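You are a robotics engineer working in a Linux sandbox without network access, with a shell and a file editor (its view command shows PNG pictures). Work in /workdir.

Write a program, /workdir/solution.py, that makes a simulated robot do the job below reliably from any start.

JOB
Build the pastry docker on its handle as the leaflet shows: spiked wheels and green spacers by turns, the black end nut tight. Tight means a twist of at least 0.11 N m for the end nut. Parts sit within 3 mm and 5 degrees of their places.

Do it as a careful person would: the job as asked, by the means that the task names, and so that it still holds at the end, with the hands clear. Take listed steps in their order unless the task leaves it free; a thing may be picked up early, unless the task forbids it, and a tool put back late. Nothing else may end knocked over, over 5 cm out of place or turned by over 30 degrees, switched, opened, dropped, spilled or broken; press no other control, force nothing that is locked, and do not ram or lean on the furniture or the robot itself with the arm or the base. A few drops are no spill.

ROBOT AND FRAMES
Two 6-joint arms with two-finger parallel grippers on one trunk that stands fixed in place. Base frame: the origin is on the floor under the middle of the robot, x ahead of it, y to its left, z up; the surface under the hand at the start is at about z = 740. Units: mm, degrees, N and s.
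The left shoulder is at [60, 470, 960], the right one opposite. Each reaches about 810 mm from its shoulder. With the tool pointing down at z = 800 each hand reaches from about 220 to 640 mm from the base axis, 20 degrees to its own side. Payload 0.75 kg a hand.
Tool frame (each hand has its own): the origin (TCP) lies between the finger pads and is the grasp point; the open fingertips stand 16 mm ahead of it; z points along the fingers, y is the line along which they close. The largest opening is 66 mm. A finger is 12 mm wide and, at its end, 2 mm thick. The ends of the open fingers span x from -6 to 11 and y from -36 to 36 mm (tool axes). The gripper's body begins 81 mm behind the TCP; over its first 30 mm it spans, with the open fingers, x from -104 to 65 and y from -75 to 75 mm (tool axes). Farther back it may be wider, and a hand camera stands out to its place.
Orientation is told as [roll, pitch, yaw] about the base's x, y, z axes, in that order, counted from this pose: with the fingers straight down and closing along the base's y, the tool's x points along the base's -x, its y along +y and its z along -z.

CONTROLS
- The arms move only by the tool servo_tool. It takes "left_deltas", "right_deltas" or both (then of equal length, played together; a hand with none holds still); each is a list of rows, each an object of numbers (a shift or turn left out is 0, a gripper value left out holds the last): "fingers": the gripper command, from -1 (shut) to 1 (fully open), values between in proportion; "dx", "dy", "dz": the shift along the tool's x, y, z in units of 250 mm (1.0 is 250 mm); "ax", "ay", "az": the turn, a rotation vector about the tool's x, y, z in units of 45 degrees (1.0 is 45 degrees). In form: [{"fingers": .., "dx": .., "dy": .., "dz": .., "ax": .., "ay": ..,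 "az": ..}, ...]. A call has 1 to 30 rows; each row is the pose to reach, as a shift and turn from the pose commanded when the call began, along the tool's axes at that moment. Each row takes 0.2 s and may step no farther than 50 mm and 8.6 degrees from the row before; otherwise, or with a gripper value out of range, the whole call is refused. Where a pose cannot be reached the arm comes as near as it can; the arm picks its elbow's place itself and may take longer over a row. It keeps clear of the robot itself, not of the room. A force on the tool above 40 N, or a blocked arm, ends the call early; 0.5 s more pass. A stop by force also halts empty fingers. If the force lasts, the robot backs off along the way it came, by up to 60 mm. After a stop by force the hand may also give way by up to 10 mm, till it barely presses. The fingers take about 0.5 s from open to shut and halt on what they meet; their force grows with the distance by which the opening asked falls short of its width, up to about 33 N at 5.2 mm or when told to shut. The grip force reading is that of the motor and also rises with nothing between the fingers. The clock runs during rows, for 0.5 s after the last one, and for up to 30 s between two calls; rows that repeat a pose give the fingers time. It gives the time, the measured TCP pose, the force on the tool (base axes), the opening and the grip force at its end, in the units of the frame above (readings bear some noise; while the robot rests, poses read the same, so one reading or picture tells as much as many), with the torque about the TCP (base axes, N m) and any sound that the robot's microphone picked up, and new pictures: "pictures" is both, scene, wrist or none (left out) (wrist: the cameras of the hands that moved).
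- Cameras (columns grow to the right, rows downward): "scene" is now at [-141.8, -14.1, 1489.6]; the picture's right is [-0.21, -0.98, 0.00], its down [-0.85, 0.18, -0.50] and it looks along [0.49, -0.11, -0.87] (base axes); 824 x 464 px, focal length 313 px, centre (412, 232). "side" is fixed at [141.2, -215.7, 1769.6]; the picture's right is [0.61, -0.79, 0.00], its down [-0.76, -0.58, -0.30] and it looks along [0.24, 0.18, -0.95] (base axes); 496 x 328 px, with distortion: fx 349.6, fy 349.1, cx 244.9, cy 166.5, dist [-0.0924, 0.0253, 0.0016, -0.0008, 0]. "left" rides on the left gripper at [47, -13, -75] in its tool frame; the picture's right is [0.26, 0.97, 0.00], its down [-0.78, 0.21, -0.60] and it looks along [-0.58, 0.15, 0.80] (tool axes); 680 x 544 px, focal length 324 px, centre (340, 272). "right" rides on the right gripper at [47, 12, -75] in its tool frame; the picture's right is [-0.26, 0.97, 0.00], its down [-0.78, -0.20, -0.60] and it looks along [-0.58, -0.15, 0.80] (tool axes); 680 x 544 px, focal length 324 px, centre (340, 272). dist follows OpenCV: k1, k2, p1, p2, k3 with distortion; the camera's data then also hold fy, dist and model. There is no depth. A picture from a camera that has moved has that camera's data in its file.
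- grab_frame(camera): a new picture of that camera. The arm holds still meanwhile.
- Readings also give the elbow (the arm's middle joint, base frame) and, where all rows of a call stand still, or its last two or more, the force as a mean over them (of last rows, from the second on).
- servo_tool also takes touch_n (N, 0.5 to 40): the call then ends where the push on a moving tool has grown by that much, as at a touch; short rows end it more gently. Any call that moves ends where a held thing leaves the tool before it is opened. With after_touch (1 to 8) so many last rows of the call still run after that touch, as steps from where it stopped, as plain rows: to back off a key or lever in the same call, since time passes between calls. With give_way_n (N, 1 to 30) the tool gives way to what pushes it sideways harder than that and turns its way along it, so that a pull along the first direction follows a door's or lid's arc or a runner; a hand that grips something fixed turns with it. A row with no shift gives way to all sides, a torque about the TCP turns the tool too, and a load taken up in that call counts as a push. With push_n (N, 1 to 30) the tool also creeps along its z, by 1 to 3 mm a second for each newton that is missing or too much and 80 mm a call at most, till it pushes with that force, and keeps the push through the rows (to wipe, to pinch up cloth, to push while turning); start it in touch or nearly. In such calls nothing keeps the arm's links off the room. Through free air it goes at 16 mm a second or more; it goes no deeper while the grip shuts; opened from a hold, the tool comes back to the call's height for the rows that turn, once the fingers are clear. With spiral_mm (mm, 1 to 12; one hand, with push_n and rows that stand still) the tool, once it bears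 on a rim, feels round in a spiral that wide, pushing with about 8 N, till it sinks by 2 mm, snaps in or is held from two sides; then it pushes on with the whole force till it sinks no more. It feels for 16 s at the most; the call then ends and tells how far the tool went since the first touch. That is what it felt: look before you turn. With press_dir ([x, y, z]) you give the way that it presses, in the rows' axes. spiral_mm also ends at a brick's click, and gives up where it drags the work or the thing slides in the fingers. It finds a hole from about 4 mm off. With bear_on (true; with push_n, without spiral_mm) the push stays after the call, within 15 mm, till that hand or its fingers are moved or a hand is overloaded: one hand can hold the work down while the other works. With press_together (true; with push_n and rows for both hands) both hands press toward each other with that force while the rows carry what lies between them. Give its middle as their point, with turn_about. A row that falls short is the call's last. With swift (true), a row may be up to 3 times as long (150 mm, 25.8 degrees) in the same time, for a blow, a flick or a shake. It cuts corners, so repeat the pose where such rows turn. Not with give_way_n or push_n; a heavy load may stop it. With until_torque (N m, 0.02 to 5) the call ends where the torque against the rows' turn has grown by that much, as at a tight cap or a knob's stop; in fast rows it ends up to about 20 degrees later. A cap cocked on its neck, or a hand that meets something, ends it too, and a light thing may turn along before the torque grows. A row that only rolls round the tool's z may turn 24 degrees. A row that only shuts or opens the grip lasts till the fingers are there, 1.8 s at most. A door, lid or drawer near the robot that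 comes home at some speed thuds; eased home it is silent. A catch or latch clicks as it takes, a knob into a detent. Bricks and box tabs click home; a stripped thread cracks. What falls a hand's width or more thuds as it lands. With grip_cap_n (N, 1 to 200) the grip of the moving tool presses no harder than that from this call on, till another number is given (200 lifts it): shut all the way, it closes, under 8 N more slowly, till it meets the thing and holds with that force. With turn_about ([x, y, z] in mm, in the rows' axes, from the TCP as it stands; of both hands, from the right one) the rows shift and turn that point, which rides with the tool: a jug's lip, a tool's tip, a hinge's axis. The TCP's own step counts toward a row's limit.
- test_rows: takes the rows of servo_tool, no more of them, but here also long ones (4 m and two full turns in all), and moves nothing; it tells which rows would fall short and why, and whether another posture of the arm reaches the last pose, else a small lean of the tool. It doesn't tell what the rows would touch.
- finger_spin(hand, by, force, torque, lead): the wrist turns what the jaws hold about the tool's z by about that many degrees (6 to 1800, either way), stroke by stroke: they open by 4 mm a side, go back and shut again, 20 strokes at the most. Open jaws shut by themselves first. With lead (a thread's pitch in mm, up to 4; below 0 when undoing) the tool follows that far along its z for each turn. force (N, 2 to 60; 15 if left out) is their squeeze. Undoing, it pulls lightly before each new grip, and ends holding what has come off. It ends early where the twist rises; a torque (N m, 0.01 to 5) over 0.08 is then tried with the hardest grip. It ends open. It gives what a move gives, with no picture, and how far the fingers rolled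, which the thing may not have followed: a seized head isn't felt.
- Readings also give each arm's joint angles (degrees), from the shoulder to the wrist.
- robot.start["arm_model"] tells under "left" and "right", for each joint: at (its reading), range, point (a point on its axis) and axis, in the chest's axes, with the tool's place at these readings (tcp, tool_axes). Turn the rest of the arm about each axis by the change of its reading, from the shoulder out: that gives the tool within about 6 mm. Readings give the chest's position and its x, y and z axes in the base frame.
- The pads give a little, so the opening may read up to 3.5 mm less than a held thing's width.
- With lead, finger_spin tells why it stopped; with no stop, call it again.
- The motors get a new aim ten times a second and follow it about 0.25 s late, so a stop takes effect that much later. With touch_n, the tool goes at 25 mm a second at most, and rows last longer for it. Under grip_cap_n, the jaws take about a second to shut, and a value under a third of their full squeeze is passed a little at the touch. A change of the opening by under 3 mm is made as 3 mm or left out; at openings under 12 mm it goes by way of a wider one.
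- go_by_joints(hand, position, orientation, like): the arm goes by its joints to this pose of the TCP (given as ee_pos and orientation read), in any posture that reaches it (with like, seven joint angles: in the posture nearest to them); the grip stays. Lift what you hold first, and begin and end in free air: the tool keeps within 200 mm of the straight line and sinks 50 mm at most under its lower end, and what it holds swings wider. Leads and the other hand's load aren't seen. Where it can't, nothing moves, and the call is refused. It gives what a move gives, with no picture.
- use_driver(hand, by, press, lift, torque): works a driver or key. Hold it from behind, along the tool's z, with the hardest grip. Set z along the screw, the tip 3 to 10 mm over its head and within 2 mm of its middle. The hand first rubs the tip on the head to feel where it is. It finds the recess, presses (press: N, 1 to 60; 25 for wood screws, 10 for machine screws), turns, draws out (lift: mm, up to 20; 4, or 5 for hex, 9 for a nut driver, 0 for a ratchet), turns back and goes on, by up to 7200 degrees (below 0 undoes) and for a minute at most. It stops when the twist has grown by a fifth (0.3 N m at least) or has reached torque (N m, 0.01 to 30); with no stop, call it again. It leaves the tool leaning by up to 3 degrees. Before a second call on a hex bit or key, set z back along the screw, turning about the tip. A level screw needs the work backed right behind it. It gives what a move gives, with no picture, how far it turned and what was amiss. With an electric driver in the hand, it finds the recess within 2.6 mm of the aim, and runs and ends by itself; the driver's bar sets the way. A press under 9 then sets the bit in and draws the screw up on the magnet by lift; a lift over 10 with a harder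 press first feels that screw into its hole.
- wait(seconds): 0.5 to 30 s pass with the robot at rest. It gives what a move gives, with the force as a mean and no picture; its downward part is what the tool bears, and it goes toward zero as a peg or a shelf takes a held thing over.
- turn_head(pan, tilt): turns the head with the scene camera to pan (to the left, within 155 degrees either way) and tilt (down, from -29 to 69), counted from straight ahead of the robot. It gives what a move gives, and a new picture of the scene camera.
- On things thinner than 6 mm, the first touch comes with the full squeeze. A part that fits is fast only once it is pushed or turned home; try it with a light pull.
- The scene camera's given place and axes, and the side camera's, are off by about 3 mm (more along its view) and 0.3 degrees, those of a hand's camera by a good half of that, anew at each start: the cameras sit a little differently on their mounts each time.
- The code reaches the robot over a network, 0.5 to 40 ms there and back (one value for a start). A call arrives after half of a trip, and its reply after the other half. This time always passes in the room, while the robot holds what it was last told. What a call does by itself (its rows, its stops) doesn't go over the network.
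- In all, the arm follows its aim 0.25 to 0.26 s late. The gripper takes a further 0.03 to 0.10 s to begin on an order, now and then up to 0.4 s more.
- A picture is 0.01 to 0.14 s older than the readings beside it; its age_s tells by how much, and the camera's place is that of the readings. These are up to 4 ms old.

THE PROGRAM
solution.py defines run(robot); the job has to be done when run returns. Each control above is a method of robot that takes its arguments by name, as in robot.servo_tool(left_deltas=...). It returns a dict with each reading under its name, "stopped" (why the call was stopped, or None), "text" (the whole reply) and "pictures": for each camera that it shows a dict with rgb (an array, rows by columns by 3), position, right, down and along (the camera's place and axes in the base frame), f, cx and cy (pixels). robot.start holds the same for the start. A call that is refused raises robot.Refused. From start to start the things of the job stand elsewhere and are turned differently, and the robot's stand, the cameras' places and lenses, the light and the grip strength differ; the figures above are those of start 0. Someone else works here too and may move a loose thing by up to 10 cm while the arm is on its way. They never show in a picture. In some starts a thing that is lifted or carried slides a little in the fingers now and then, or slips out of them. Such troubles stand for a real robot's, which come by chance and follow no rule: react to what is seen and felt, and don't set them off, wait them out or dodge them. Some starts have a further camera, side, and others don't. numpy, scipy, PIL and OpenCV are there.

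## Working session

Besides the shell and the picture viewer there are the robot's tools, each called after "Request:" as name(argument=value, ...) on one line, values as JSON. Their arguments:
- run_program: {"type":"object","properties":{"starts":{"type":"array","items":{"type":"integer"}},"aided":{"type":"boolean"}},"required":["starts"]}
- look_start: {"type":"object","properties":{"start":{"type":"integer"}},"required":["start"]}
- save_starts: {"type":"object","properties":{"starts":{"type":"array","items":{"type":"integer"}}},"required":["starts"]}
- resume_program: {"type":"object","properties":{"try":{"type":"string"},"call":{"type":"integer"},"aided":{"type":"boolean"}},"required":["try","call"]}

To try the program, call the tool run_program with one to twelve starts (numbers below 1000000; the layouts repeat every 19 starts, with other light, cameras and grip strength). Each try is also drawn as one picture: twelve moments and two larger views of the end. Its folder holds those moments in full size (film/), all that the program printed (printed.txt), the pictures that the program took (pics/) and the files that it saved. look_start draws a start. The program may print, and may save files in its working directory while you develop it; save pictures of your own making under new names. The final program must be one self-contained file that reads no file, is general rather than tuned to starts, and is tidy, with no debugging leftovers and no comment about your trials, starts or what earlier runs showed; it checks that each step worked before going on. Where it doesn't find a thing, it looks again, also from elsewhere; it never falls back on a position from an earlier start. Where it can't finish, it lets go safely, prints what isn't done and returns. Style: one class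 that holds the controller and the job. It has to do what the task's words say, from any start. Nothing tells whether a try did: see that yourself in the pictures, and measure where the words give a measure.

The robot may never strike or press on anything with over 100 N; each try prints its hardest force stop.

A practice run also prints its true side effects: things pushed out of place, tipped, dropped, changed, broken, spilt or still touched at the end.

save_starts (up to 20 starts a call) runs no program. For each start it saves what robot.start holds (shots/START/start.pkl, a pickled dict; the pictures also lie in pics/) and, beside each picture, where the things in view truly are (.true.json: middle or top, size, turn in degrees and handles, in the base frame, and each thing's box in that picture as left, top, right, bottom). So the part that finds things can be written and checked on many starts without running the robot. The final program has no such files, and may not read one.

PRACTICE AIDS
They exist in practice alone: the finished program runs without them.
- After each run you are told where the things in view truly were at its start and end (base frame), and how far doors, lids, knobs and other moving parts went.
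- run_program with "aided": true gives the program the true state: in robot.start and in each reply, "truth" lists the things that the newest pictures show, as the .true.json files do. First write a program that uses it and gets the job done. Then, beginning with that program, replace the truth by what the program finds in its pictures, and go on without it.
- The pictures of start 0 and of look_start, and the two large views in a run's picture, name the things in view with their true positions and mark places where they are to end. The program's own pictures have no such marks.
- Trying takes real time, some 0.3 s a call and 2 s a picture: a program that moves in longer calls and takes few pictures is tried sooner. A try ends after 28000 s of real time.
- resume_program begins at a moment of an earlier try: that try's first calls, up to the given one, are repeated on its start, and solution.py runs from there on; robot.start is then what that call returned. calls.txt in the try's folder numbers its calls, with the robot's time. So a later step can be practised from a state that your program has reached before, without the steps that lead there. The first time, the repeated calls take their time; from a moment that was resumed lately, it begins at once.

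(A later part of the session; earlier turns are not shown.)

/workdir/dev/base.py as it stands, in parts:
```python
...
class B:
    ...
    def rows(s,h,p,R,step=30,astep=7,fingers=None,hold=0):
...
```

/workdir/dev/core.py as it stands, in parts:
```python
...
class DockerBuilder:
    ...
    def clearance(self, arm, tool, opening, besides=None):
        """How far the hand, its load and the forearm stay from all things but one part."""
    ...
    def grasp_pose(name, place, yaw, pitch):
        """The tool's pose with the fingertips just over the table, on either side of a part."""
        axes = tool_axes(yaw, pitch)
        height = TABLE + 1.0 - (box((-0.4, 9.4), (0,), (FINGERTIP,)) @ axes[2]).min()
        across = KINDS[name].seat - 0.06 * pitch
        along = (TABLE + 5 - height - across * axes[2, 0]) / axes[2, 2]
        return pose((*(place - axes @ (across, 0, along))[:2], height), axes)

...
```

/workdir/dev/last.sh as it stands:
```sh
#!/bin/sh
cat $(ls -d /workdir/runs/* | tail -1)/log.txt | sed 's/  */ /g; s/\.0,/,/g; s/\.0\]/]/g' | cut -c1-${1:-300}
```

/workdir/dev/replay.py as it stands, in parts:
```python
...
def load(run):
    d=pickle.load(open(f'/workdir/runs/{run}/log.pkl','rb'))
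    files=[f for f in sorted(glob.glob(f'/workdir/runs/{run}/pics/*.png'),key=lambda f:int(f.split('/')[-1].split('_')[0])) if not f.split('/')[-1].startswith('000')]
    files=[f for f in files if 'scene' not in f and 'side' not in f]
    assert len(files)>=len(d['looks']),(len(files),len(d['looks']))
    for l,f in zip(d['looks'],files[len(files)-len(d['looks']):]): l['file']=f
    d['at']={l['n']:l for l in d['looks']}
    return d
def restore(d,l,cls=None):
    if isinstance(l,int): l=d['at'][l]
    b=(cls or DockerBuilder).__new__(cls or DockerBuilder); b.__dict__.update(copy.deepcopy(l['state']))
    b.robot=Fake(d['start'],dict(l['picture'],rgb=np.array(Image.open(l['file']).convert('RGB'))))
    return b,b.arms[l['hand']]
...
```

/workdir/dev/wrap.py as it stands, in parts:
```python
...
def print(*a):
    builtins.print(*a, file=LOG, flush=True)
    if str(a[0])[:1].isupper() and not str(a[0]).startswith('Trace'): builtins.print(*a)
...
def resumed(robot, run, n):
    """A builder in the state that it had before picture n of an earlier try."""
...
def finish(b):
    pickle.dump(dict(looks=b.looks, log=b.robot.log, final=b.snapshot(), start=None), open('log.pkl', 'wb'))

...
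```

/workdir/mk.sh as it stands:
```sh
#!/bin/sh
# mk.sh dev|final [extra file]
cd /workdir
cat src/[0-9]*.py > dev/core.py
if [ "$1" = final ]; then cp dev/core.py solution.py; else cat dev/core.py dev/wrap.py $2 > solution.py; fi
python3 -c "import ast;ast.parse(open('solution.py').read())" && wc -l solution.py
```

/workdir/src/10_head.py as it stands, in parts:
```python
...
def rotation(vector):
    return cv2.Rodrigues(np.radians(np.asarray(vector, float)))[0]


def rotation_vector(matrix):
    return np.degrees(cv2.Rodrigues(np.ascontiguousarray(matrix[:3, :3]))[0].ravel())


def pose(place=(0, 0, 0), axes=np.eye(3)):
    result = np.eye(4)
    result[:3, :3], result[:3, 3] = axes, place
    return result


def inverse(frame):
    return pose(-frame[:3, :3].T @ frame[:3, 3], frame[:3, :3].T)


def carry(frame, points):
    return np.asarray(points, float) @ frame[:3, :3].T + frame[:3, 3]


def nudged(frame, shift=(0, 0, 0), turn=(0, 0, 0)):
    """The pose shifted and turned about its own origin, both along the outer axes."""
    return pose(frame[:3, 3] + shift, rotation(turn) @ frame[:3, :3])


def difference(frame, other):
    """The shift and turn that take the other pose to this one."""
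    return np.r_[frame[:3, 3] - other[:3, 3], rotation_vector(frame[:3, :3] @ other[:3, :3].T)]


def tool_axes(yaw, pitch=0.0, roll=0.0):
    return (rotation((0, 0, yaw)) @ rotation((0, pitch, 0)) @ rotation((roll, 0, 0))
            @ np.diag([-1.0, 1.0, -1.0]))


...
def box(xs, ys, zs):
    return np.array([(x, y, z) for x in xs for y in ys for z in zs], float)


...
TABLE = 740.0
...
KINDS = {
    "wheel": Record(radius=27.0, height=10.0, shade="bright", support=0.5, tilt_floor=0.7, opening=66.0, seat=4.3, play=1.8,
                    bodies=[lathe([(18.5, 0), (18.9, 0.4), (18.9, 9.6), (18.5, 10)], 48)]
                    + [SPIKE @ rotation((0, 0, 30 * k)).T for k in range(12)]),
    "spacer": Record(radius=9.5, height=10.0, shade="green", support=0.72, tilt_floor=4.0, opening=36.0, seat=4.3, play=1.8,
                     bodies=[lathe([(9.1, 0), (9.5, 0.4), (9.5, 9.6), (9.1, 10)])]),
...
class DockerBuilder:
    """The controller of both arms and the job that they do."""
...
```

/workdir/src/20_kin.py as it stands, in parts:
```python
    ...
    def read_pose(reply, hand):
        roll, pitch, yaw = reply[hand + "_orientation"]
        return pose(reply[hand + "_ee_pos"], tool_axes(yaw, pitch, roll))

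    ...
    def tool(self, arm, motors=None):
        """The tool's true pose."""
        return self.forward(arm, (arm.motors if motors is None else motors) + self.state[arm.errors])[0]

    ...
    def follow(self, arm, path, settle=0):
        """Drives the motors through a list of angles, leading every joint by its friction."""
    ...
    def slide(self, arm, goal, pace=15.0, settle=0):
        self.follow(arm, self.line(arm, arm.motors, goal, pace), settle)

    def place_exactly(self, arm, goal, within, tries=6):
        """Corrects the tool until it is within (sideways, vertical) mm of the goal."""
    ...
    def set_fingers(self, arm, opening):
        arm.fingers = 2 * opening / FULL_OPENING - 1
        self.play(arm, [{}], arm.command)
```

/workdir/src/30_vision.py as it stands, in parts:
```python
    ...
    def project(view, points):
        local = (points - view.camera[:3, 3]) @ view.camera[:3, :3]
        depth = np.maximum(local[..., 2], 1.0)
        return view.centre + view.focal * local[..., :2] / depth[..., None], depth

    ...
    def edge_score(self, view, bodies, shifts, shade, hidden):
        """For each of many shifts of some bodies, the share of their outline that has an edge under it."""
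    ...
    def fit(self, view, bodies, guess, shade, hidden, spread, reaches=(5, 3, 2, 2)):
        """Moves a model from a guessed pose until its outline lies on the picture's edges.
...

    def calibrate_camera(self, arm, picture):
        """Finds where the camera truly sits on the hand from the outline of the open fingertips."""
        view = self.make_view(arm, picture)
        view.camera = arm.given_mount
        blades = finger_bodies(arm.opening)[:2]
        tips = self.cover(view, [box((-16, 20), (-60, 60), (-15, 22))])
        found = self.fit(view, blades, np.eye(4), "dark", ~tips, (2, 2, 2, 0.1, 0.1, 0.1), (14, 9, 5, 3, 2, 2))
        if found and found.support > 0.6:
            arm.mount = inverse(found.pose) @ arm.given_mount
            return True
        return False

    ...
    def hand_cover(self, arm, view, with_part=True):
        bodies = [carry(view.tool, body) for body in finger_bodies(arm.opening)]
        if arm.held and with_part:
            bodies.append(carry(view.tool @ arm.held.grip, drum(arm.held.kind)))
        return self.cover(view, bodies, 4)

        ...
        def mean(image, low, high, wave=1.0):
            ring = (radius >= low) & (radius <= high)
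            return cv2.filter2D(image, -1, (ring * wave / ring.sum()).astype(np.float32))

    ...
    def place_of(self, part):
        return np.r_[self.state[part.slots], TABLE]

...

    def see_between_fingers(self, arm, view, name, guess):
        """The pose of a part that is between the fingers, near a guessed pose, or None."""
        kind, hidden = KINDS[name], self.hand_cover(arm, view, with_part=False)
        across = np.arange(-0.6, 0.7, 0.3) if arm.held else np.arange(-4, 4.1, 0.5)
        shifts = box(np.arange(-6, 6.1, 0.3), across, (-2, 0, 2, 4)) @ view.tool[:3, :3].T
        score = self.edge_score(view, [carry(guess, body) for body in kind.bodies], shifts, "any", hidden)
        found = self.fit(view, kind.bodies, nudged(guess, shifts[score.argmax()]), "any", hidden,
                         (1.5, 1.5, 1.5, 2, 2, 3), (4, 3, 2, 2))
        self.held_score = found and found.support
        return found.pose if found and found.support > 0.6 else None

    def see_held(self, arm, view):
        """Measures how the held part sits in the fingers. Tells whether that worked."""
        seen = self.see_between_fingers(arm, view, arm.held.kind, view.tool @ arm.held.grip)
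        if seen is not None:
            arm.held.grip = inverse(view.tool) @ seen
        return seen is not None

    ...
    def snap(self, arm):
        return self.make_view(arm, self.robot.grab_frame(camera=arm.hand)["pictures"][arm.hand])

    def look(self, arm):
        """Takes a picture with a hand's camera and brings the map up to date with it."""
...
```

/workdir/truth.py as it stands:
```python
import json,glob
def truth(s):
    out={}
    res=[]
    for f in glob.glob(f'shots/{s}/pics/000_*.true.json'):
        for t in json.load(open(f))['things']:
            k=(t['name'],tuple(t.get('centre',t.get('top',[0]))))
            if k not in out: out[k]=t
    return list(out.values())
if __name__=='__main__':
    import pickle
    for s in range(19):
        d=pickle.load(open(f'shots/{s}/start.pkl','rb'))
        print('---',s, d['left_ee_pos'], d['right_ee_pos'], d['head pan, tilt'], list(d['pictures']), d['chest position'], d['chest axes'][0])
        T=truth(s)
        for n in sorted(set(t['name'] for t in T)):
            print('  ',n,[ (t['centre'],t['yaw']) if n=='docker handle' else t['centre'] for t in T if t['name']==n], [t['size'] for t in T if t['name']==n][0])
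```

```bash
cd /workdir && cat > dev/x7.py <<'E'


def wheel_truth(b):
    p = b.tool(b.arms['right'])[:2, 3]
    c = [t for t in b.reply.get('truth') or [] if t['name'] == 'spiked wheel']
    t = min(c, key=lambda t: np.linalg.norm(p - t['centre'][:2]))
    return t['centre'], t['yaw'], t['tilt']


def run(robot):
    global VERBOSE
    b = resumed(robot, '015_start2', 26); arm = b.arms['right']
    VERBOSE = False
    try:
        b.look(arm)
        part = min(b.parts, key=lambda p: np.linalg.norm(b.place_of(p) - b.tool(arm)[:3, 3]))
        yaw0 = part.yaw % 30 - 15
        for dyaw, dz, dx in ((0, 0, 0), (7, 0, 0), (15, 0, 0), (0, -4, 0), (15, 2, 0), (15, 4, 0), (15, 6, 0), (15, 8, 0), (0, 0, 4), (0, 0, -4), (0, 0, 7), (0, 0, -7)):
            yaw0 = part.yaw % 30 - 15
            goal = nudged(b.grasp_pose('wheel', b.place_of(part), yaw0 + dyaw, 0), (dx, 0, dz))
            b.slide(arm, goal, 6)
            b.place_exactly(arm, goal, (1.0, 0.7), 4)
            z = b.tool(arm)[2, 3]
            b.set_fingers(arm, 0)
            b.snap(arm)
            print('Test', dyaw, dz, dx, 'z', round(z - 757, 1), 'opening', arm.opening, arm.squeeze, wheel_truth(b))
            b.set_fingers(arm, 66)
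            b.slide(arm, nudged(goal, (0, 0, 24)), 10)
            b.look(arm)
    except Exception:
        print(traceback.format_exc())
    finish(b)
E
./mk.sh dev dev/x7.py
```

```text
1366 solution.py
```

Request:
resume_program(try="015_start2", call=25, aided=true)

```text
start 2: the program ran to its end; ended at 59 s after 32 calls; force stops 1, the hardest at 40 N; side effects: docker wheel2 is still touched; picture: runs/016_start2/film.png
truly, at the start (base frame, mm): spiked wheel middle [296.0, -36.0, 745.0], turned -126.0 degrees; green spacer middle [298.0, -167.0, 745.0], turned -52.0 degrees; spiked wheel middle [312.0, 86.0, 745.0], turned -66.0 degrees; green spacer middle [396.0, -351.0, 745.0], turned 146.0 degrees; spiked wheel middle [397.0, -31.0, 745.0], turned -52.0 degrees; green spacer middle [352.0, -248.0, 745.0], turned -14.0 degrees; spiked wheel middle [453.0, 63.0, 745.0], turned 112.0 degrees; green spacer middle [398.0, -252.0, 745.0], turned 108.0 degrees; spiked wheel middle [504.0, -44.0, 745.0], turned 39.0 degrees; end nut middle [500.0, -334.0, 748.0], turned 171.0 degrees; docker handle middle [452.0, -156.0, 812.0], turned -95.0 degrees; large thumb nut middle [366.0, 293.0, 748.0], turned -95.0 degrees; screw spindle middle [488.0, 313.0, 774.0], turned -95.0 degrees; large thumb nut middle [371.0, 353.0, 748.0], turned -95.0 degrees; spindle block middle [488.0, 313.0, 757.0], turned -95.0 degrees; docker leaflet middle [688.0, -130.0, 873.0], turned -92.0 degrees
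truly, at the end (base frame, mm): spiked wheel middle [296.0, -36.0, 745.0], turned -126.0 degrees; green spacer middle [298.0, -167.0, 745.0], turned -52.0 degrees; spiked wheel middle [312.0, 86.0, 745.0], turned -66.0 degrees; green spacer middle [396.0, -351.0, 745.0], turned 146.0 degrees; spiked wheel middle [397.0, -32.0, 745.0], turned -52.0 degrees; green spacer middle [352.0, -248.0, 745.0], turned -14.0 degrees; spiked wheel middle [453.0, 63.0, 745.0], turned 112.0 degrees; green spacer middle [398.0, -252.0, 745.0], turned 108.0 degrees; spiked wheel middle [504.0, -44.0, 745.0], turned 39.0 degrees; end nut middle [500.0, -334.0, 748.0], turned 171.0 degrees; docker handle middle [452.0, -156.0, 812.0], turned -95.0 degrees; large thumb nut middle [371.0, 353.0, 748.0], turned -95.0 degrees; large thumb nut middle [366.0, 293.0, 748.0], turned -95.0 degrees; press bridge middle [328.0, 487.0, 749.0], turned -95.0 degrees; screw spindle middle [488.0, 313.0, 774.0], turned -95.0 degrees; docker leaflet middle [688.0, -130.0, 873.0], turned -92.0 degrees
Test 0 0 0 z 0.3 opening 51.3 30.0 ([397.0, -31.0, 745.0], -52.0, 0)
Test 7 0 0 z 0.2 opening 52.2 29.8 ([397.0, -31.0, 745.0], -53.0, 0)
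Test 15 0 0 z 0.2 opening 52.8 29.5 ([397.0, -31.0, 745.0], -53.0, 0)
```

```bash
cd /workdir && dev/last.sh 400 | tail -25; python3 - <<'E'
import pickle,sys
sys.path.insert(0,'dev')
d=pickle.load(open('runs/016_start2/log.pkl','rb'))
for n,name,kw,r in d['log'][-8:]:
    print(n,name,[ {k:round(v*250,1) for k,v in row.items() if k in('dx','dy','dz')} for row in kw.get('right_deltas',[])], r['right_ee_pos'], r['right_wrist_force'], r['stopped'])
E
```

```text
[26 t=32] look right at [395.6 -36.8 782. ] moved [-0.4 -0.2 0.8 0. -0. -0. ] cradle False [-4.8 -4.3 -0.3] w[-3 -4] w[-3 -6] map nsssswwwww 0.5s
[32 t=38] fingers right 0 -> 51.3 30.0 F [ 8.6 11.7 -0.3] 
Test 0 0 0 z 0.3 opening 51.3 30.0 ([397, -31, 745], -52, 0)
[36 t=41] look right at [397.6 -35.8 778.2] moved [-0.1 -0. -0.2 -0. -0. 0. ] cradle False [-4.8 -4.4 -0.3] w[-4 -4] w[-3 -6] map nsssswwwww 0.5s
[41 t=46] fingers right 0 -> 52.2 29.8 F [5. 4.7 0.6] 
Test 7 0 0 z 0.2 opening 52.2 29.8 ([397, -31, 745], -53, 0)
[45 t=48] look right at [398.3 -34.4 781.3] moved [-0.1 0. -0.1 -0. -0. 0. ] cradle False [-4.9 -4.4 -0.3] w[-4 -4] w[-3 -6] map nsssswwwww 0.5s
[47 t=51] fingers right 0 -> 52.8 29.5 F [-7. -9.8 2.6] 
Test 15 0 0 z 0.2 opening 52.8 29.5 ([397, -31, 745], -53, 0)
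[51 t=54] look right at [396.5 -35.9 778.4] moved [-0.1 -0. -0.1 0. 0. 0. ] cradle False [-4.9 -4.5 -0.3] w[-4 -5] w[-3 -6] map nsssswwwww 0.5s
 [57] servo_tool {} stopped: stopped in row 1 (right hand): the force on the tool passed its limit at 40 N (the readings are from after the stop); the commanded pose is now the measured one | right joints allow a turn about the tool's z of: [110, -230] / stops so far: 1, the hardest at 40 N / stopped in row 1 (right hand): the force on the tool passed its limit at 40 N (the readings are from after
Traceback (most recent call last):
 File "solution.py", line 1358, in run
 b.set_fingers(arm, 0)
 ~~~~~~~~~~~~~^^^^^^^^
 File "solution.py", line 1270, in set_fingers
 r = super().set_fingers(arm, opening)
 File "solution.py", line 333, in set_fingers
 self.play(arm, [{}], arm.command)
 ~~~~~~~~~^^^^^^^^^^^^^^^^^^^^^^^^
 File "solution.py", line 255, in play
 raise Setback(f"the {arm.hand} arm was stopped")
<run_path>.Setback: the right arm was stopped

50 servo_tool [{'dx': -3.2, 'dy': 5.2, 'dz': -32.4}, {'dx': -2.8, 'dy': 6.6, 'dz': -40.4}, {'dx': -2.4, 'dy': 7.9, 'dz': -48.3}] [396.2, -27.8, 779.0] [-2.1, -2.7, -5.1] NoneTraceback (most recent call last):
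  File "<stdin>", line 5, in <module>
KeyError: 'right_ee_pos'
```

```bash
cd /workdir && python3 - <<'E'
import pickle,sys
sys.path.insert(0,'dev')
d=pickle.load(open('runs/016_start2/log.pkl','rb'))
for n,name,kw,r in d['log']:
    if name=='servo_tool' and n>44: print(n,[ {k:round(v*250,1) for k,v in row.items() if k in('dx','dy','dz')} for row in kw.get('right_deltas',[])][-1:], r['right_ee_pos'], r['right_wrist_force'], r['right_opening'], bool(r['stopped']))
print(r['text'])
E
```

```text
46 [{'dx': 3.6, 'dy': -9.2, 'dz': 48.2}] [398.4, -26.5, 757.7] [-2.5, -3.5, 2.8] 66.0 False
47 [{}] [398.0, -26.8, 757.3] [-7.0, -9.8, 2.6] 52.8 False
49 [{}] [398.2, -29.9, 757.5] [-8.3, -14.2, 8.0] 64.8 False
50 [{'dx': -2.4, 'dy': 7.9, 'dz': -48.3}] [396.2, -27.8, 779.0] [-2.1, -2.7, -5.1] 66.0 False
52 [{'dx': 6.3, 'dy': -14.0, 'dz': 53.9}] [396.7, -27.5, 757.0] [2.1, 0.9, 11.3] 66.0 False
53 [{'dx': -1.5, 'dy': 1.9, 'dz': -1.8}] [396.7, -27.3, 757.0] [-10.6, -14.2, 8.5] 65.4 False
54 [{'dx': -1.6, 'dy': 0.7, 'dz': 1.3}] [396.7, -27.2, 757.0] [-10.6, -12.5, 9.7] 65.4 False
55 [{'dx': 0.7, 'dy': -1.9, 'dz': 2.7}] [397.1, -26.8, 757.2] [-2.8, -0.1, 16.5] 66.0 False
56 [{'dx': -0.4, 'dy': -0.6, 'dz': 1.3}] [397.2, -26.7, 757.1] [1.2, 3.3, 16.0] 66.0 False
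57 [{}] [397.5, -28.6, 757.4] [-8.2, -10.3, 0.8] 60.0 True
clock: 59.3
left_ee_pos: [268.9, 342.2, 980.1]
left_orientation: [-0.3, -1.3, -0.9]
left_wrist_force: [0.7, 0.0, 0.0]
left_mean force: [5.1, -4.15, 1.7]
left_wrist_torque: [0.04, 0.05, 0.04]
left_opening: 66.0
left_grasp_force: 0.2
left_joint angles: [31.8, -20.3, 0.0, 126.2, -0.4, 72.9, 31.0]
left_elbow: [19.1, 495.2, 1262.0]
right_ee_pos: [397.5, -28.6, 757.4]
right_orientation: [2.5, 1.2, -8.2]
right_wrist_force: [-8.2, -10.3, 0.8]
right_mean force: [-0.29, 2.12, 16.63]
right_wrist_torque: [0.16, -0.14, -0.01]
right_opening: 60.0
right_grasp_force: 3.2
right_joint angles: [51.8, 54.7, 0.0, 60.6, 2.6, 63.3, 58.8]
right_elbow: [232.9, -250.9, 1085.1]
right joints allow a turn about the tool's z of: [110.0, -230.0]
chest position: [-0.2, 0.2, 960.0]
chest axes: [[1.0, 0.0, 0.0], [0.0, 1.0, 0.0], [0.0, 0.0, 1.0]]
head pan, tilt: [7.5, 60.1]
stops so far: 1, the hardest at 40 N
stopped in row 1 (right hand): the force on the tool passed its limit at 40 N (the readings are from after the stop); the commanded pose is now the measured one
```

```bash
cd /workdir && cat > dev/x8.py <<'E'


def wheel_truth(b, arm):
    p = b.tool(arm)[:2, 3]
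    c = [t for t in b.robot.truth or [] if t['name'] == 'spiked wheel']
    t = min(c, key=lambda t: np.linalg.norm(p - t['centre'][:2]))
    return t['centre'], t['yaw'], t['tilt']


def run(robot):
    global VERBOSE
    b = resumed(robot, '015_start3', 238); arm = b.arms['left']
    VERBOSE = False
    try:
        b.look(arm)
        for dyaw, dz, dx in ((0, 0, 0), (0, 0, 2), (0, 0, -2), (4, 0, 0), (-4, 0, 0), (0, 1.5, 0), (0, 0, 3.5), (0, 0, -3.5), (0, 2.5, 0), (0, -2, 0)):
            part = min(b.parts, key=lambda p: np.linalg.norm(b.place_of(p) - b.tool(arm)[:3, 3]))
            yaw0 = (part.yaw + 45 + 15) % 30 - 15 - 45
            goal = b.grasp_pose('wheel', b.place_of(part), yaw0 + dyaw, -36)
            goal = nudged(goal, rotation((0, 0, yaw0)) @ (dx, 0, dz))
            b.place_exactly(arm, nudged(goal, (0, 0, 24)), (2, 4), 3)
            b.slide(arm, goal, 6)
            b.place_exactly(arm, goal, (1.0, 0.7), 4)
            miss = difference(b.tool(arm), goal); f = arm.force
            b.follow(arm, [arm.motors])
            b.set_fingers(arm, 0)
            opening = arm.opening
            b.slide(arm, nudged(goal, (0, 0, 12)), 6)
            b.snap(arm)
            print('Test', dyaw, dz, dx, 'yaw', round(yaw0), 'miss', miss[:3], f, 'opening', opening, arm.opening, wheel_truth(b, arm))
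            b.slide(arm, nudged(goal, (0, 0, 1)), 6)
            b.set_fingers(arm, 66)
            b.slide(arm, nudged(goal, (0, 0, 24)), 10)
            b.look(arm)
    except Exception:
        print(traceback.format_exc())
    finish(b)
E
./mk.sh dev dev/x8.py
```

```text
1371 solution.py
```

Request:
resume_program(try="015_start3", call=237, aided=true)

```text
start 3: the program ran to its end; ended at 400 s after 130 calls; force stops 0; side effects: none; picture: runs/017_start3/film.png
truly, at the start (base frame, mm): spiked wheel middle [270.0, 73.0, 745.0], turned 0.0 degrees; green spacer middle [331.0, -183.0, 745.0], turned 131.0 degrees; spiked wheel middle [422.0, 190.0, 745.0], turned 22.0 degrees; green spacer middle [394.0, -234.0, 745.0], turned -159.0 degrees; spiked wheel middle [409.0, 11.0, 745.0], turned -179.0 degrees; green spacer middle [288.0, -154.0, 745.0], turned -2.0 degrees; spiked wheel middle [425.0, 97.0, 745.0], turned 58.0 degrees; green spacer middle [258.0, -189.0, 745.0], turned -173.0 degrees; spiked wheel middle [496.0, -31.0, 745.0], turned -97.0 degrees; end nut middle [484.0, -207.0, 748.0], turned -54.0 degrees; docker handle middle [417.0, -102.0, 812.0], turned -97.0 degrees; docker leaflet middle [682.0, -139.0, 873.0], turned -82.0 degrees; large thumb nut middle [345.0, 349.0, 748.0], turned -97.0 degrees; screw spindle middle [468.0, 365.0, 774.0], turned -97.0 degrees; large thumb nut middle [352.0, 409.0, 748.0], turned -97.0 degrees; spindle block middle [468.0, 365.0, 757.0], turned -97.0 degrees
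truly, at the end (base frame, mm): spiked wheel middle [335.0, -92.0, 779.0], turned 24.0 degrees; spiked wheel middle [335.0, -93.0, 819.0], turned 26.0 degrees; spiked wheel middle [335.0, -92.0, 838.0], turned 173.0 degrees; green spacer middle [335.0, -93.0, 848.0], turned -61.0 degrees; spiked wheel middle [335.0, -93.0, 799.0], turned 48.0 degrees; spiked wheel middle [496.0, -34.0, 745.0], turned -97.0 degrees; end nut middle [484.0, -207.0, 748.0], turned -54.0 degrees; docker handle middle [418.0, -102.0, 812.0], turned -97.0 degrees; docker leaflet middle [682.0, -139.0, 873.0], turned -82.0 degrees; wooden tin lid middle [305.0, -513.0, 760.0], turned -97.0 degrees; screw spindle middle [468.0, 365.0, 774.0], turned -97.0 degrees; spindle block middle [468.0, 365.0, 757.0], turned -97.0 degrees; large thumb nut middle [345.0, 349.0, 748.0], turned -97.0 degrees
Test 0 0 0 yaw -37 miss [ 0.6  0.6 -0.3] [-9.  11.1  4. ] opening 52.8 52.8 ([494.0, -28.0, 748.0], -97.0, 1)
Test 0 0 2 yaw -36 miss [0.2 0.3 0. ] [-5.9 10.5  4.9] opening 52.8 52.8 ([495.0, -30.0, 753.0], -97.0, 0)
Test 0 0 -2 yaw -37 miss [-0.4  0.3  0.3] [-6.7  7.1  3.5] opening 52.8 52.8 ([495.0, -30.0, 754.0], -97.0, 0)
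Test 4 0 0 yaw -37 miss [-0.  -0.1 -0.5] [  9.4 -12.7  -4.5] opening 52.6 52.6 ([495.0, -31.0, 753.0], -97.0, 0)
Test -4 0 0 yaw -37 miss [-0.7 -0.6  0.5] [-8.2  9.6  3.8] opening 52.6 52.6 ([494.0, -30.0, 750.0], -97.0, 1)
Test 0 1.5 0 yaw -37 miss [-0.3 -0.5  0.4] [-3.   4.4  2.3] opening 52.8 52.8 ([497.0, -31.0, 754.0], -97.0, 0)
Test 0 0 3.5 yaw -37 miss [ 0.3 -0.1  0.3] [  9.  -12.1  -5.3] opening 52.8 52.8 ([496.0, -31.0, 755.0], -97.0, 0)
Test 0 0 -3.5 yaw -37 miss [ 0.6 -0.1  0.9] [ 2.1 -2.7 -1.5] opening 52.8 52.8 ([496.0, -29.0, 752.0], -97.0, 0)
Test 0 2.5 0 yaw -36 miss [ 0.5 -0.7 -1.3] [ 11.  -12.5  -5.7] opening 52.8 52.8 ([495.0, -32.0, 758.0], -97.0, 0)
Test 0 -2 0 yaw -36 miss [ 0.5 -0.3  1.6] [-1.6  3.7  3.9] opening 52.8 52.8 ([495.0, -33.0, 752.0], -97.0, 1)
```

```bash
cd /workdir && cat > dev/x9.py <<'E'


def run(robot):
    b = DockerBuilder(robot); arm = b.arms['right']
    b.state[:] = 0
    def test(x, y, yaw, pitch):
        goal = b.grasp_pose('spacer', np.array([x, y, TABLE]), yaw, pitch)
        origin = inverse(b.read_pose(robot.start, 'right')); rows = []
        for t in (pose((300, y, 950), tool_axes(yaw / 2, 0)), nudged(goal, (0, 0, 150)), goal):
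            step = origin @ t
            rows.append(dict(zip(("dx", "dy", "dz", "ax", "ay", "az"), np.r_[step[:3, 3] / 250, rotation_vector(step) / 45].tolist())))
        r = robot.test_rows(right_deltas=rows)
        return r, goal
    for x in (300, 220, 170):
        r, _ = test(x, -110, 0, 0)
        builtins.print(x, {k: v for k, v in r.items() if k != 'pictures'})
E
./mk.sh dev dev/x9.py
```

```text
1350 solution.py
```

Request:
run_program(starts=[5], aided=true)

```text
start 5: the program ran to its end; ended at 0 s after 3 calls; force stops 0; side effects: none; picture: runs/018_start5/film.png
truly, at the start (base frame, mm): spiked wheel middle [229.0, -117.0, 745.0], turned -114.0 degrees; green spacer middle [377.0, -257.0, 745.0], turned 26.0 degrees; spiked wheel middle [246.0, -36.0, 745.0], turned -90.0 degrees; green spacer middle [253.0, -282.0, 745.0], turned -72.0 degrees; spiked wheel middle [343.0, -65.0, 745.0], turned -50.0 degrees; green spacer middle [403.0, -370.0, 745.0], turned 0.0 degrees; spiked wheel middle [411.0, 97.0, 745.0], turned -18.0 degrees; green spacer middle [282.0, -336.0, 745.0], turned -74.0 degrees; spiked wheel middle [451.0, -16.0, 745.0], turned -73.0 degrees; end nut middle [439.0, -326.0, 748.0], turned -140.0 degrees; docker handle middle [375.0, -171.0, 812.0], turned -96.0 degrees; screw spindle middle [418.0, 297.0, 774.0], turned -96.0 degrees; large thumb nut middle [295.0, 280.0, 748.0], turned -96.0 degrees; spindle block middle [418.0, 297.0, 757.0], turned -96.0 degrees; large thumb nut middle [301.0, 339.0, 748.0], turned -96.0 degrees; docker leaflet middle [622.0, -179.0, 873.0], turned -93.0 degrees
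truly, at the end (base frame, mm): spiked wheel middle [229.0, -117.0, 745.0], turned -114.0 degrees; green spacer middle [377.0, -257.0, 745.0], turned 26.0 degrees; spiked wheel middle [246.0, -36.0, 745.0], turned -90.0 degrees; green spacer middle [253.0, -282.0, 745.0], turned -72.0 degrees; spiked wheel middle [343.0, -65.0, 745.0], turned -50.0 degrees; green spacer middle [403.0, -370.0, 745.0], turned 0.0 degrees; spiked wheel middle [411.0, 97.0, 745.0], turned -18.0 degrees; green spacer middle [282.0, -336.0, 745.0], turned -74.0 degrees; spiked wheel middle [451.0, -16.0, 745.0], turned -73.0 degrees; end nut middle [439.0, -326.0, 748.0], turned -140.0 degrees; docker handle middle [375.0, -171.0, 812.0], turned -96.0 degrees; screw spindle middle [418.0, 297.0, 774.0], turned -96.0 degrees; large thumb nut middle [295.0, 280.0, 748.0], turned -96.0 degrees; spindle block middle [418.0, 297.0, 757.0], turned -96.0 degrees; large thumb nut middle [301.0, 339.0, 748.0], turned -96.0 degrees; docker leaflet middle [622.0, -179.0, 873.0], turned -93.0 degrees
es the last pose from here)", 'right hand would fall short': "row 3 (row 3: the arm would meet the robot's body; short by 92.0 mm and 0.0 degrees; no clear posture reaches the last pose from here)", 'truth': [{'name': 'spiked wheel', 'centre': [229.0, -117.0, 745.0], 'size': [54.0, 54.0, 10.0], 'yaw': -114.0, 'tilt': 0, 'foot_top_z': [740.0, 750.0]}, {'name': 'green spacer', 'centre': [377.0, -257.0, 745.0], 'size': [19.0, 19.0, 10.0], 'yaw': 26.0, 'tilt': 0, 'foot_top_z': [740.0, 750.0]}, {'name': 'spiked wheel', 'centre': [246.0, -36.0, 745.0], 'size': [54.0, 54.0, 10.0], 'yaw': -90.0, 'tilt': 0, 'foot_top_z': [740.0, 750.0]}, {'name': 'green spacer', 'centre': [253.0, -282.0, 745.0], 'size': [19.0, 19.0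, 10.0], 'yaw': -72.0, 'tilt': 0, 'foot_top_z': [740.0, 750.0]}, {'name': 'spiked wheel', 'centre': [343.0, -65.0, 745.0], 'size': [54.0, 54.0, 10.0], 'yaw': -50.0, 'tilt': 0, 'foot_top_z': [740.0, 750.0]}, {'name': 'green spacer', 'centre': [403.0, -370.0, 745.0], 'size': [19.0, 19.0, 10.0], 'yaw': 0.0, 'tilt': 0, 'foot_top_z': [740.0, 750.0]}, {'name': 'spiked wheel', 'centre': [411.0, 97.0, 745.0], 'size': [54.0, 54.0, 10.0], 'yaw': -18.0, 'tilt': 0, 'foot_top_z': [740.0, 750.0]}, {'name': 'green spacer', 'centre': [282.0, -336.0, 745.0], 'size': [19.0, 19.0, 10.0], 'yaw': -74.0, 'tilt': 0, 'foot_top_z': [740.0, 750.0]}, {'name': 'spiked wheel', 'centre': [451.0, -16.0, 745.0], 'size': [54.0, 54.0, 10.0], 'yaw': -73.0, 'tilt': 0, 'foot_top_z': [740.0, 750.0]}, {'name': 'end nut', 'centre': [439.0, -326.0, 748.0], 'size': [25.0, 25.0, 16.0], 'yaw': -140.0, 'tilt': 0, 'foot_top_z': [740.0, 756.0]}, {'name': 'docker handle', 'centre': [375.0, -171.0, 812.0], 'size': [24.0, 184.0, 122.0], 'yaw': -96.0, 'tilt': 0, 'foot_top_z': [751.0, 873.0]}, {'name': 'screw spindle', 'centre': [418.0, 297.0, 774.0], 'size': [44.0, 44.0, 58.0], 'yaw': -96.0, 'tilt': 0, 'foot_top_z': [745.0, 803.0]}, {'name': 'large thumb nut', 'centre': [295.0, 280.0, 748.0], 'size': [28.0, 28.0, 16.0], 'yaw': -96.0, 'tilt': 0, 'foot_top_z': [740.0, 756.0]}, {'name': 'spindle block', 'centre': [418.0, 297.0, 757.0], 'size': [60.0, 60.0, 34.0], 'yaw': -96.0, 'tilt': 0, 'foot_top_z': [740.0, 774.0]}, {'name': 'large thumb nut', 'centre': [301.0, 339.0, 748.0], 'size': [28.0, 28.0, 16.0], 'yaw': -96.0, 'tilt': 0, 'foot_top_z': [740.0, 756.0]}, {'name': 'docker leaflet', 'centre': [622.0, -179.0, 873.0], 'size': [420.0, 193.0, 265.0], 'yaw': -93.0, 'tilt': 0, 'foot_top_z': [740.0, 1005.0]}]}
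```

```bash
cd /workdir && cut -c1-520 runs/018_start5/printed.txt | sed "s/'truth'.*//"
```

```text
300 {'stopped': None, 'text': 'every row is in reach', 'every row is in reach': '', 
220 {'stopped': None, 'text': "right hand would fall short: row 3 (row 3: the arm would meet the robot's body; short by 5.0 mm and 0.0 degrees; no clear posture reaches the last pose from here; it does with the tool turned by [-11.0, 11.0, 0.0] degrees about the base axes)", 'right hand would fall short': "row 3 (row 3: the arm would meet the robot's body; short by 5.0 mm and 0.0 degrees; no clear posture reaches the last pose from here; it does with the tool turned by [-11.0, 11.0, 0.0] degrees about the base axes
170 {'stopped': None, 'text': "right hand would fall short: row 3 (row 3: the arm would meet the robot's body; short by 92.0 mm and 0.0 degrees; no clear posture reaches the last pose from here)", 'right hand would fall short': "row 3 (row 3: the arm would meet the robot's body; short by 92.0 mm and 0.0 degrees; no clear posture reaches the last pose from here)", 
```

```bash
cd /workdir && cat > dev/x9.py <<'E'


def run(robot):
    b = DockerBuilder(robot); arm = b.arms['right']
    b.state[:] = 0
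    out = []
    def test(x, y, yaw, pitch):
        goal = b.grasp_pose('spacer', np.array([x, y, TABLE]), yaw, pitch)
        origin = inverse(b.read_pose(robot.start, 'right')); rows = []
        for t in (pose((300, y, 950), tool_axes(yaw / 2, 0)), nudged(goal, (0, 0, 130)), goal):
            step = origin @ t
            rows.append(dict(zip(("dx", "dy", "dz", "ax", "ay", "az"), np.r_[step[:3, 3] / 250, rotation_vector(step) / 45].tolist())))
        text = robot.test_rows(right_deltas=rows)['text']
        out.append((x, y, yaw, pitch, text))
        return 'every row' in text, goal
    for yaw, pitch in ((0, 0), (0, 6), (0, 12), (0, 22), (0, 30), (30, 0), (60, 0), (-30, 0), (-60, 0), (90, 0), (-90, 0), (120, 0), (150, 0), (179, 0), (179, -12), (179, -22), (45, 12), (45, 22), (-45, 12), (-45, 22)):
        lo, hi = 170, 298
        for _ in range(6):
            mid = (lo + hi) / 2
            ok, goal = test(mid, -160, yaw, pitch)
            lo, hi = (lo, mid) if ok else (mid, hi)
        model = min(x for x in range(170, 330) if b.clearance(arm, b.grasp_pose('spacer', np.array([x, -160, TABLE]), yaw, pitch), 66) + 5 > 0.01)
        print('y', yaw, pitch, 'limit', hi, 'model', model, out[-1][-1][30:130] if not ok else '')
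    pickle.dump(out, open('out.pkl', 'wb'))
E
./mk.sh dev dev/x9.py
```

```text
1358 solution.py
```

Request:
run_program(starts=[5])

```text
start 5: the program ran to its end; ended at 3 s after 120 calls; force stops 0; side effects: none; picture: runs/019_start5/film.png
truly, at the start (base frame, mm): spiked wheel middle [229.0, -117.0, 745.0], turned -114.0 degrees; green spacer middle [377.0, -257.0, 745.0], turned 26.0 degrees; spiked wheel middle [246.0, -36.0, 745.0], turned -90.0 degrees; green spacer middle [253.0, -282.0, 745.0], turned -72.0 degrees; spiked wheel middle [343.0, -65.0, 745.0], turned -50.0 degrees; green spacer middle [403.0, -370.0, 745.0], turned 0.0 degrees; spiked wheel middle [411.0, 97.0, 745.0], turned -18.0 degrees; green spacer middle [282.0, -336.0, 745.0], turned -74.0 degrees; spiked wheel middle [451.0, -16.0, 745.0], turned -73.0 degrees; end nut middle [439.0, -326.0, 748.0], turned -140.0 degrees; docker handle middle [375.0, -171.0, 812.0], turned -96.0 degrees; screw spindle middle [418.0, 297.0, 774.0], turned -96.0 degrees; large thumb nut middle [295.0, 280.0, 748.0], turned -96.0 degrees; spindle block middle [418.0, 297.0, 757.0], turned -96.0 degrees; large thumb nut middle [301.0, 339.0, 748.0], turned -96.0 degrees; docker leaflet middle [622.0, -179.0, 873.0], turned -93.0 degrees
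truly, at the end (base frame, mm): spiked wheel middle [229.0, -117.0, 745.0], turned -114.0 degrees; green spacer middle [377.0, -257.0, 745.0], turned 26.0 degrees; spiked wheel middle [246.0, -36.0, 745.0], turned -90.0 degrees; green spacer middle [253.0, -282.0, 745.0], turned -72.0 degrees; spiked wheel middle [343.0, -65.0, 745.0], turned -50.0 degrees; green spacer middle [403.0, -370.0, 745.0], turned 0.0 degrees; spiked wheel middle [411.0, 97.0, 745.0], turned -18.0 degrees; green spacer middle [282.0, -336.0, 745.0], turned -74.0 degrees; spiked wheel middle [451.0, -16.0, 745.0], turned -73.0 degrees; end nut middle [439.0, -326.0, 748.0], turned -140.0 degrees; docker handle middle [375.0, -171.0, 812.0], turned -96.0 degrees; screw spindle middle [418.0, 297.0, 774.0], turned -96.0 degrees; large thumb nut middle [295.0, 280.0, 748.0], turned -96.0 degrees; spindle block middle [418.0, 297.0, 757.0], turned -96.0 degrees; large thumb nut middle [301.0, 339.0, 748.0], turned -96.0 degrees; docker leaflet middle [622.0, -179.0, 873.0], turned -93.0 degrees
```

```bash
cd /workdir && dev/last.sh 170
```

```text
y 0 0 limit 228.0 model 239 
y 0 6 limit 194.0 model 231 ow 3 (row 3: the arm would meet the robot's body; short by 25.0 mm and 0.0 degrees; another posture 
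y 0 12 limit 188.0 model 223 
y 0 22 limit 184.0 model 186 
y 0 30 limit 184.0 model 186 
y 30 0 limit 226.0 model 244 ow 3 (row 3: the arm would meet the robot's body; short by 29.0 mm and 0.0 degrees; no clear posture
y 60 0 limit 240.0 model 243 
y -30 0 limit 226.0 model 244 ow 3 (row 3: the arm would meet the robot's body; short by 29.0 mm and 0.0 degrees; no clear posture
y -60 0 limit 240.0 model 243 
y 90 0 limit 236.0 model 242 
y -90 0 limit 236.0 model 242 
y 120 0 limit 242.0 model 249 ow 3 (row 3: the arm would meet the robot's body; short by 19.0 mm and 0.0 degrees; no clear posture
y 150 0 limit 234.0 model 237 ow 3 (row 3: the arm would meet the robot's body; short by 21.0 mm and 0.0 degrees; another posture 
y 179 0 limit 208.0 model 211 
y 179 -12 limit 194.0 model 199 ow 3 (row 3: the arm would meet the robot's body; short by 25.0 mm and 0.0 degrees; no clear posture
y 179 -22 limit 184.0 model 189 
y 45 12 limit 226.0 model 229 ow 3 (row 3: the arm would meet the robot's body; short by 24.0 mm and 0.0 degrees; no clear posture
y 45 22 limit 218.0 model 222 ow 3 (row 3: the arm would meet the robot's body; short by 26.0 mm and 0.0 degrees; no clear posture
y -45 12 limit 226.0 model 229 ow 3 (row 3: the arm would meet the robot's body; short by 25.0 mm and 0.0 degrees; no clear posture
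y -45 22 limit 218.0 model 222 ow 3 (row 3: the arm would meet the robot's body; short by 26.0 mm and 0.0 degrees; no clear posture
```

```bash
cd /workdir && for s in 1 2 3 5; do echo == $s; grep " held " runs/015_start$s/log.txt | sed 's/  */ /g; s/\[ /[/g' | python3 -c "
import sys,re
for l in sys.stdin:
    m=re.search(r'change \[(.*?)\]',l); v=[float(x) for x in m.group(1).split()]
    if 'False' in l or max(abs(x) for x in v[:3])>1.8 or max(abs(x) for x in v[3:])>2.5: print(l.strip()[:120])
"; done; python3 - <<'E'
import sys; sys.path.insert(0,'/workdir')
from truth import truth
import collections
c=collections.defaultdict(set)
for s in range(19):
    for t in truth(s): c[(t['name'],tuple(t['size']))].add(s)
for k,v in sorted(c.items()): print(k,len(v),end='; ')
E
```

```text
== 1
[129 t=152] held True 0.96 [5.3 -0.3 19.7] change [0.2 -0.1 2.5 1.3 2.3 -0.7] opening 16.6
[190 t=231] held True 0.99 [4.1 -0.3 20.1] change [0.1 -0.1 2. 0.6 0.8 0.3] opening 16.6
[235 t=285] held False 0.47 [4.8 -0.2 16.6] change [0. 0. 0. 0. 0. 0.] opening 51.2
[237 t=286] held False 0.5 [4.8 -0.2 16.6] change [0. 0. 0. 0. 0. 0.] opening 51.2
[239 t=287] held False 0.53 [4.8 -0.2 16.6] change [0. 0. 0. 0. 0. 0.] opening 51.2
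[242 t=292] held True 0.86 [6.2 0.4 17.5] change [1.4 0.5 0.9 -1.2 -1.6 3.1] opening 51.2
== 2
[34 t=42] held True 0.85 [3.6 0.2 14.8] change [-0.1 0.5 -2.2 -4.8 0.2 0.1] opening 50.7
[175 t=207] held True 0.86 [4.1 0.2 18.2] change [0.9 0.1 0.9 -1.2 9.7 -0.2] opening 51.3
== 3
[113 t=140] held True 0.99 [5.5 0. 17. ] change [-0. 0.2 -0.1 -2.9 -1.2 1.3] opening 17.8
[148 t=187] held True 0.65 [1.2 0.1 19.4] change [-2.4 0.1 2.9 -0.7 -0.5 -2.5] opening 51.2
[225 t=274] held True 0.93 [3.4 -0. 16.5] change [0.1 0.2 -0.5 -3.2 -1.9 -0.7] opening 17.4
== 5
('docker handle', (24.0, 184.0, 122.0)) 19; ('docker leaflet', (420.0, 193.0, 265.0)) 12; ('end nut', (25.0, 25.0, 16.0)) 19; ('green spacer', (19.0, 19.0, 10.0)) 19; ('large thumb nut', (28.0, 28.0, 16.0)) 19; ('press bridge', (156.0, 26.0, 18.0)) 2; ('screw spindle', (44.0, 44.0, 58.0)) 19; ('spiked wheel', (54.0, 54.0, 10.0)) 19; ('spindle block', (60.0, 60.0, 34.0)) 16; 
```

```bash
cd /workdir && python3 - <<'E'
s=open('dev/x7.py').read()
s=s.replace("((0, 0, 0), (7, 0, 0), (15, 0, 0), (0, -4, 0), (15, 2, 0), (15, 4, 0), (15, 6, 0), (15, 8, 0), (0, 0, 4), (0, 0, -4), (0, 0, 7), (0, 0, -7))","((0, 1, 0), (0, 2, 0), (0, 3, 0), (0, 1, 2), (0, 1, -2), (0, 1, 4), (0, 1, -4), (3, 2, 0), (15, 2, 0), (15, 3, 0), (15, 2, 3), (15, 2, -3))")
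s=s.replace("""            b.snap(arm)
""","""            first = arm.opening
            b.slide(arm, nudged(goal, (0, 0, 12)), 6)
            b.snap(arm)
""").replace("'opening', arm.opening,","'opening', first, arm.opening,").replace("            b.set_fingers(arm, 66)\n","            b.slide(arm, nudged(goal, (0, 0, 1)), 6)\n            b.set_fingers(arm, 66)\n")
open('dev/x7.py','w').write(s)
E
./mk.sh dev dev/x7.py
```

```text
1369 solution.py
```

Request:
resume_program(try="015_start2", call=25, aided=true)

```text
start 2: the program ran to its end; ended at 142 s after 125 calls; force stops 0; side effects: none; picture: runs/020_start2/film.png
truly, at the start (base frame, mm): spiked wheel middle [296.0, -36.0, 745.0], turned -126.0 degrees; green spacer middle [298.0, -167.0, 745.0], turned -52.0 degrees; spiked wheel middle [312.0, 86.0, 745.0], turned -66.0 degrees; green spacer middle [396.0, -351.0, 745.0], turned 146.0 degrees; spiked wheel middle [397.0, -31.0, 745.0], turned -52.0 degrees; green spacer middle [352.0, -248.0, 745.0], turned -14.0 degrees; spiked wheel middle [453.0, 63.0, 745.0], turned 112.0 degrees; green spacer middle [398.0, -252.0, 745.0], turned 108.0 degrees; spiked wheel middle [504.0, -44.0, 745.0], turned 39.0 degrees; end nut middle [500.0, -334.0, 748.0], turned 171.0 degrees; docker handle middle [452.0, -156.0, 812.0], turned -95.0 degrees; large thumb nut middle [366.0, 293.0, 748.0], turned -95.0 degrees; screw spindle middle [488.0, 313.0, 774.0], turned -95.0 degrees; large thumb nut middle [371.0, 353.0, 748.0], turned -95.0 degrees; spindle block middle [488.0, 313.0, 757.0], turned -95.0 degrees; docker leaflet middle [688.0, -130.0, 873.0], turned -92.0 degrees
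truly, at the end (base frame, mm): spiked wheel middle [296.0, -36.0, 745.0], turned -126.0 degrees; green spacer middle [298.0, -167.0, 745.0], turned -52.0 degrees; spiked wheel middle [312.0, 86.0, 745.0], turned -66.0 degrees; green spacer middle [396.0, -351.0, 745.0], turned 146.0 degrees; spiked wheel middle [400.0, -27.0, 745.0], turned -47.0 degrees; green spacer middle [352.0, -248.0, 745.0], turned -14.0 degrees; spiked wheel middle [453.0, 63.0, 745.0], turned 112.0 degrees; green spacer middle [398.0, -252.0, 745.0], turned 108.0 degrees; spiked wheel middle [504.0, -44.0, 745.0], turned 39.0 degrees; end nut middle [500.0, -334.0, 748.0], turned 171.0 degrees; docker handle middle [452.0, -156.0, 812.0], turned -95.0 degrees; large thumb nut middle [371.0, 353.0, 748.0], turned -95.0 degrees; large thumb nut middle [366.0, 293.0, 748.0], turned -95.0 degrees; press bridge middle [328.0, 487.0, 749.0], turned -95.0 degrees; screw spindle middle [488.0, 313.0, 774.0], turned -95.0 degrees; docker leaflet middle [688.0, -130.0, 873.0], turned -92.0 degrees
Test 0 1 0 z 1.5 opening 51.3 51.3 30.1 ([397.0, -32.0, 755.0], -53.0, 0)
Test 0 2 0 z 1.5 opening 51.3 51.3 29.7 ([398.0, -30.0, 759.0], -53.0, 0)
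Test 0 3 0 z 2.8 opening 51.3 51.3 30.1 ([397.0, -31.0, 756.0], -53.0, 0)
Test 0 1 2 z 0.5 opening 51.3 51.3 29.8 ([400.0, -31.0, 759.0], -53.0, 0)
Test 0 1 -2 z 0.4 opening 51.3 51.3 30.3 ([400.0, -31.0, 758.0], -48.0, 0)
Test 0 1 4 z 1.7 opening 51.3 51.3 29.9 ([397.0, -33.0, 751.0], -48.0, 1)
Test 0 1 -4 z 0.5 opening 51.3 51.3 29.8 ([398.0, -29.0, 757.0], -48.0, 0)
Test 3 2 0 z 2.8 opening 51.9 51.9 29.8 ([398.0, -30.0, 757.0], -47.0, 0)
Test 15 2 0 z 2.1 opening 52.8 53.7 0.2 ([399.0, -30.0, 759.0], -47.0, 0)
Test 15 3 0 z 3.0 opening 52.8 52.8 29.8 ([400.0, -27.0, 758.0], -47.0, 0)
Test 15 2 3 z 1.8 opening 52.8 52.8 30.0 ([398.0, -31.0, 755.0], -47.0, 0)
Test 15 2 -3 z 1.8 opening 52.8 52.8 29.8 ([399.0, -28.0, 757.0], -47.0, 0)
```

```bash
cd /workdir && python3 - <<'E'
s=open('src/30_vision.py').read()
old=s[s.index("    def calibrate_camera"):s.index("    def calibrate_camera")]
new='''    def best_fit(self, view, kind, guesses, shifts, shade, hidden, spread):
        """Shifts guessed poses of a part over the picture and fits from the most promising places."""
        starts = []
        for guess in guesses:
            score = self.edge_score(view, [carry(guess, body) for body in kind.bodies], shifts, shade, hidden)
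            for _ in range(2):
                shift = shifts[score.argmax()]
                starts.append((score.max(), nudged(guess, shift)))
                apart = self.project(view, guess[:3, 3] + shifts)[0] - self.project(view, guess[:3, 3] + shift)[0]
                score = score * (np.linalg.norm(apart, axis=1) > 2.5)
        fits = [self.fit(view, kind.bodies, start, shade, hidden, spread, (4, 3, 3, 2, 2))
                for _, start in sorted(starts, key=lambda start: -start[0])[:3]]
        return max(filter(None, fits), key=lambda found: found.support, default=None)

'''
s=s.replace("    def calibrate_camera",new+"    def calibrate_camera")
a=s.index("    def see_between_fingers"); b=s.index("    def see_held")
s=s[:a]+'''    def see_between_fingers(self, arm, view, name, guess):
        """The pose of a part that is between the fingers, where it may have slid from a guessed pose, or None."""
        kind, hidden, axes = KINDS[name], self.hand_cover(arm, view, with_part=False), view.tool[:3, :3]
        across = np.arange(-0.8, 0.9, 0.4) if arm.held else np.arange(-4, 4.1, 0.5)
        shifts = box(np.arange(-6, 6.1, 0.4), across, (-2, 0, 2, 4)) @ axes.T
        turns = box((0,), (-9, 0, 9), (-3, 0, 3) if name == "wheel" else (0,)) @ axes.T
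        found = self.best_fit(view, kind, [nudged(guess, turn=turn) for turn in turns], shifts, "any", hidden,
                              (1.5, 1.5, 1.5, 4, 4, 4))
        self.held_score = found and found.support
        return found.pose if found and found.support > 0.6 else None

'''+s[b:]
open('src/30_vision.py','w').write(s)
E
./mk.sh dev; cat > dev/t33.py <<'E'
from replay import *
import collections
rng=np.random.default_rng(0); res=collections.defaultdict(list); t0=time.time()
for run in sys.argv[1].split(','):
    d=load(run)
    for l in d['looks']:
        if not l['state']['arms'][l['hand']].held: continue
        b,arm=restore(d,l); v=b.snap(arm); k=arm.held.kind
        ref=b.see_between_fingers(arm,v,k,v.tool@arm.held.grip); s0=b.held_score
        if ref is None: print(run,l['n'],k,'none',s0); continue
        g=inverse(v.tool)@ref
        pert=nudged(g,(rng.uniform(-3,3),0,rng.uniform(-3,1)),(rng.uniform(-4,4),rng.uniform(-10,10),rng.uniform(-4,4)))
        got=b.see_between_fingers(arm,v,k,v.tool@pert)
        if got is None: print(run,l['n'],k,'perturbed none',round(s0,2),round(b.held_score,2)); continue
        e=difference(inverse(v.tool)@got,g); res[k].append(np.r_[e,s0,difference(g,arm.held.grip)])
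        if np.hypot(*e[:2])>0.7 or abs(e[2])>1.5: print(run,l['n'],k,e,round(s0,2),round(b.held_score,2))
for k,r in res.items(): r=np.array(r); print(k,len(r),'rms',np.sqrt((r[:,:6]**2).mean(0)),'support min',np.sort(r[:,6])[:3],'change median',np.median(np.abs(r[:,7:]),0))
print(time.time()-t0)
E
python3 dev/t33.py 015_start1,015_start2,015_start3,015_start5
```

```text
1348 solution.py
015_start1 281 spacer [ -1.47  -0.32  -0.51   2.01 -10.64  -1.25] 1.0 1.0
wheel 66 rms [0.07 0.02 0.12 0.09 0.15 0.03] support min [0.79 0.81 0.81] change median [0.15 0.12 0.24 0.35 0.16 0.17]
spacer 32 rms [0.34 0.13 0.5  2.04 3.65 2.28] support min [0.94 0.94 0.95] change median [0.15 0.18 0.34 1.53 1.79 1.02]
nut 4 rms [0.27 0.08 1.12 1.72 4.56 2.7 ] support min [0.96 0.96 1.  ] change median [0.17 0.13 0.4  2.72 7.63 1.82]
41.835866928100586
```

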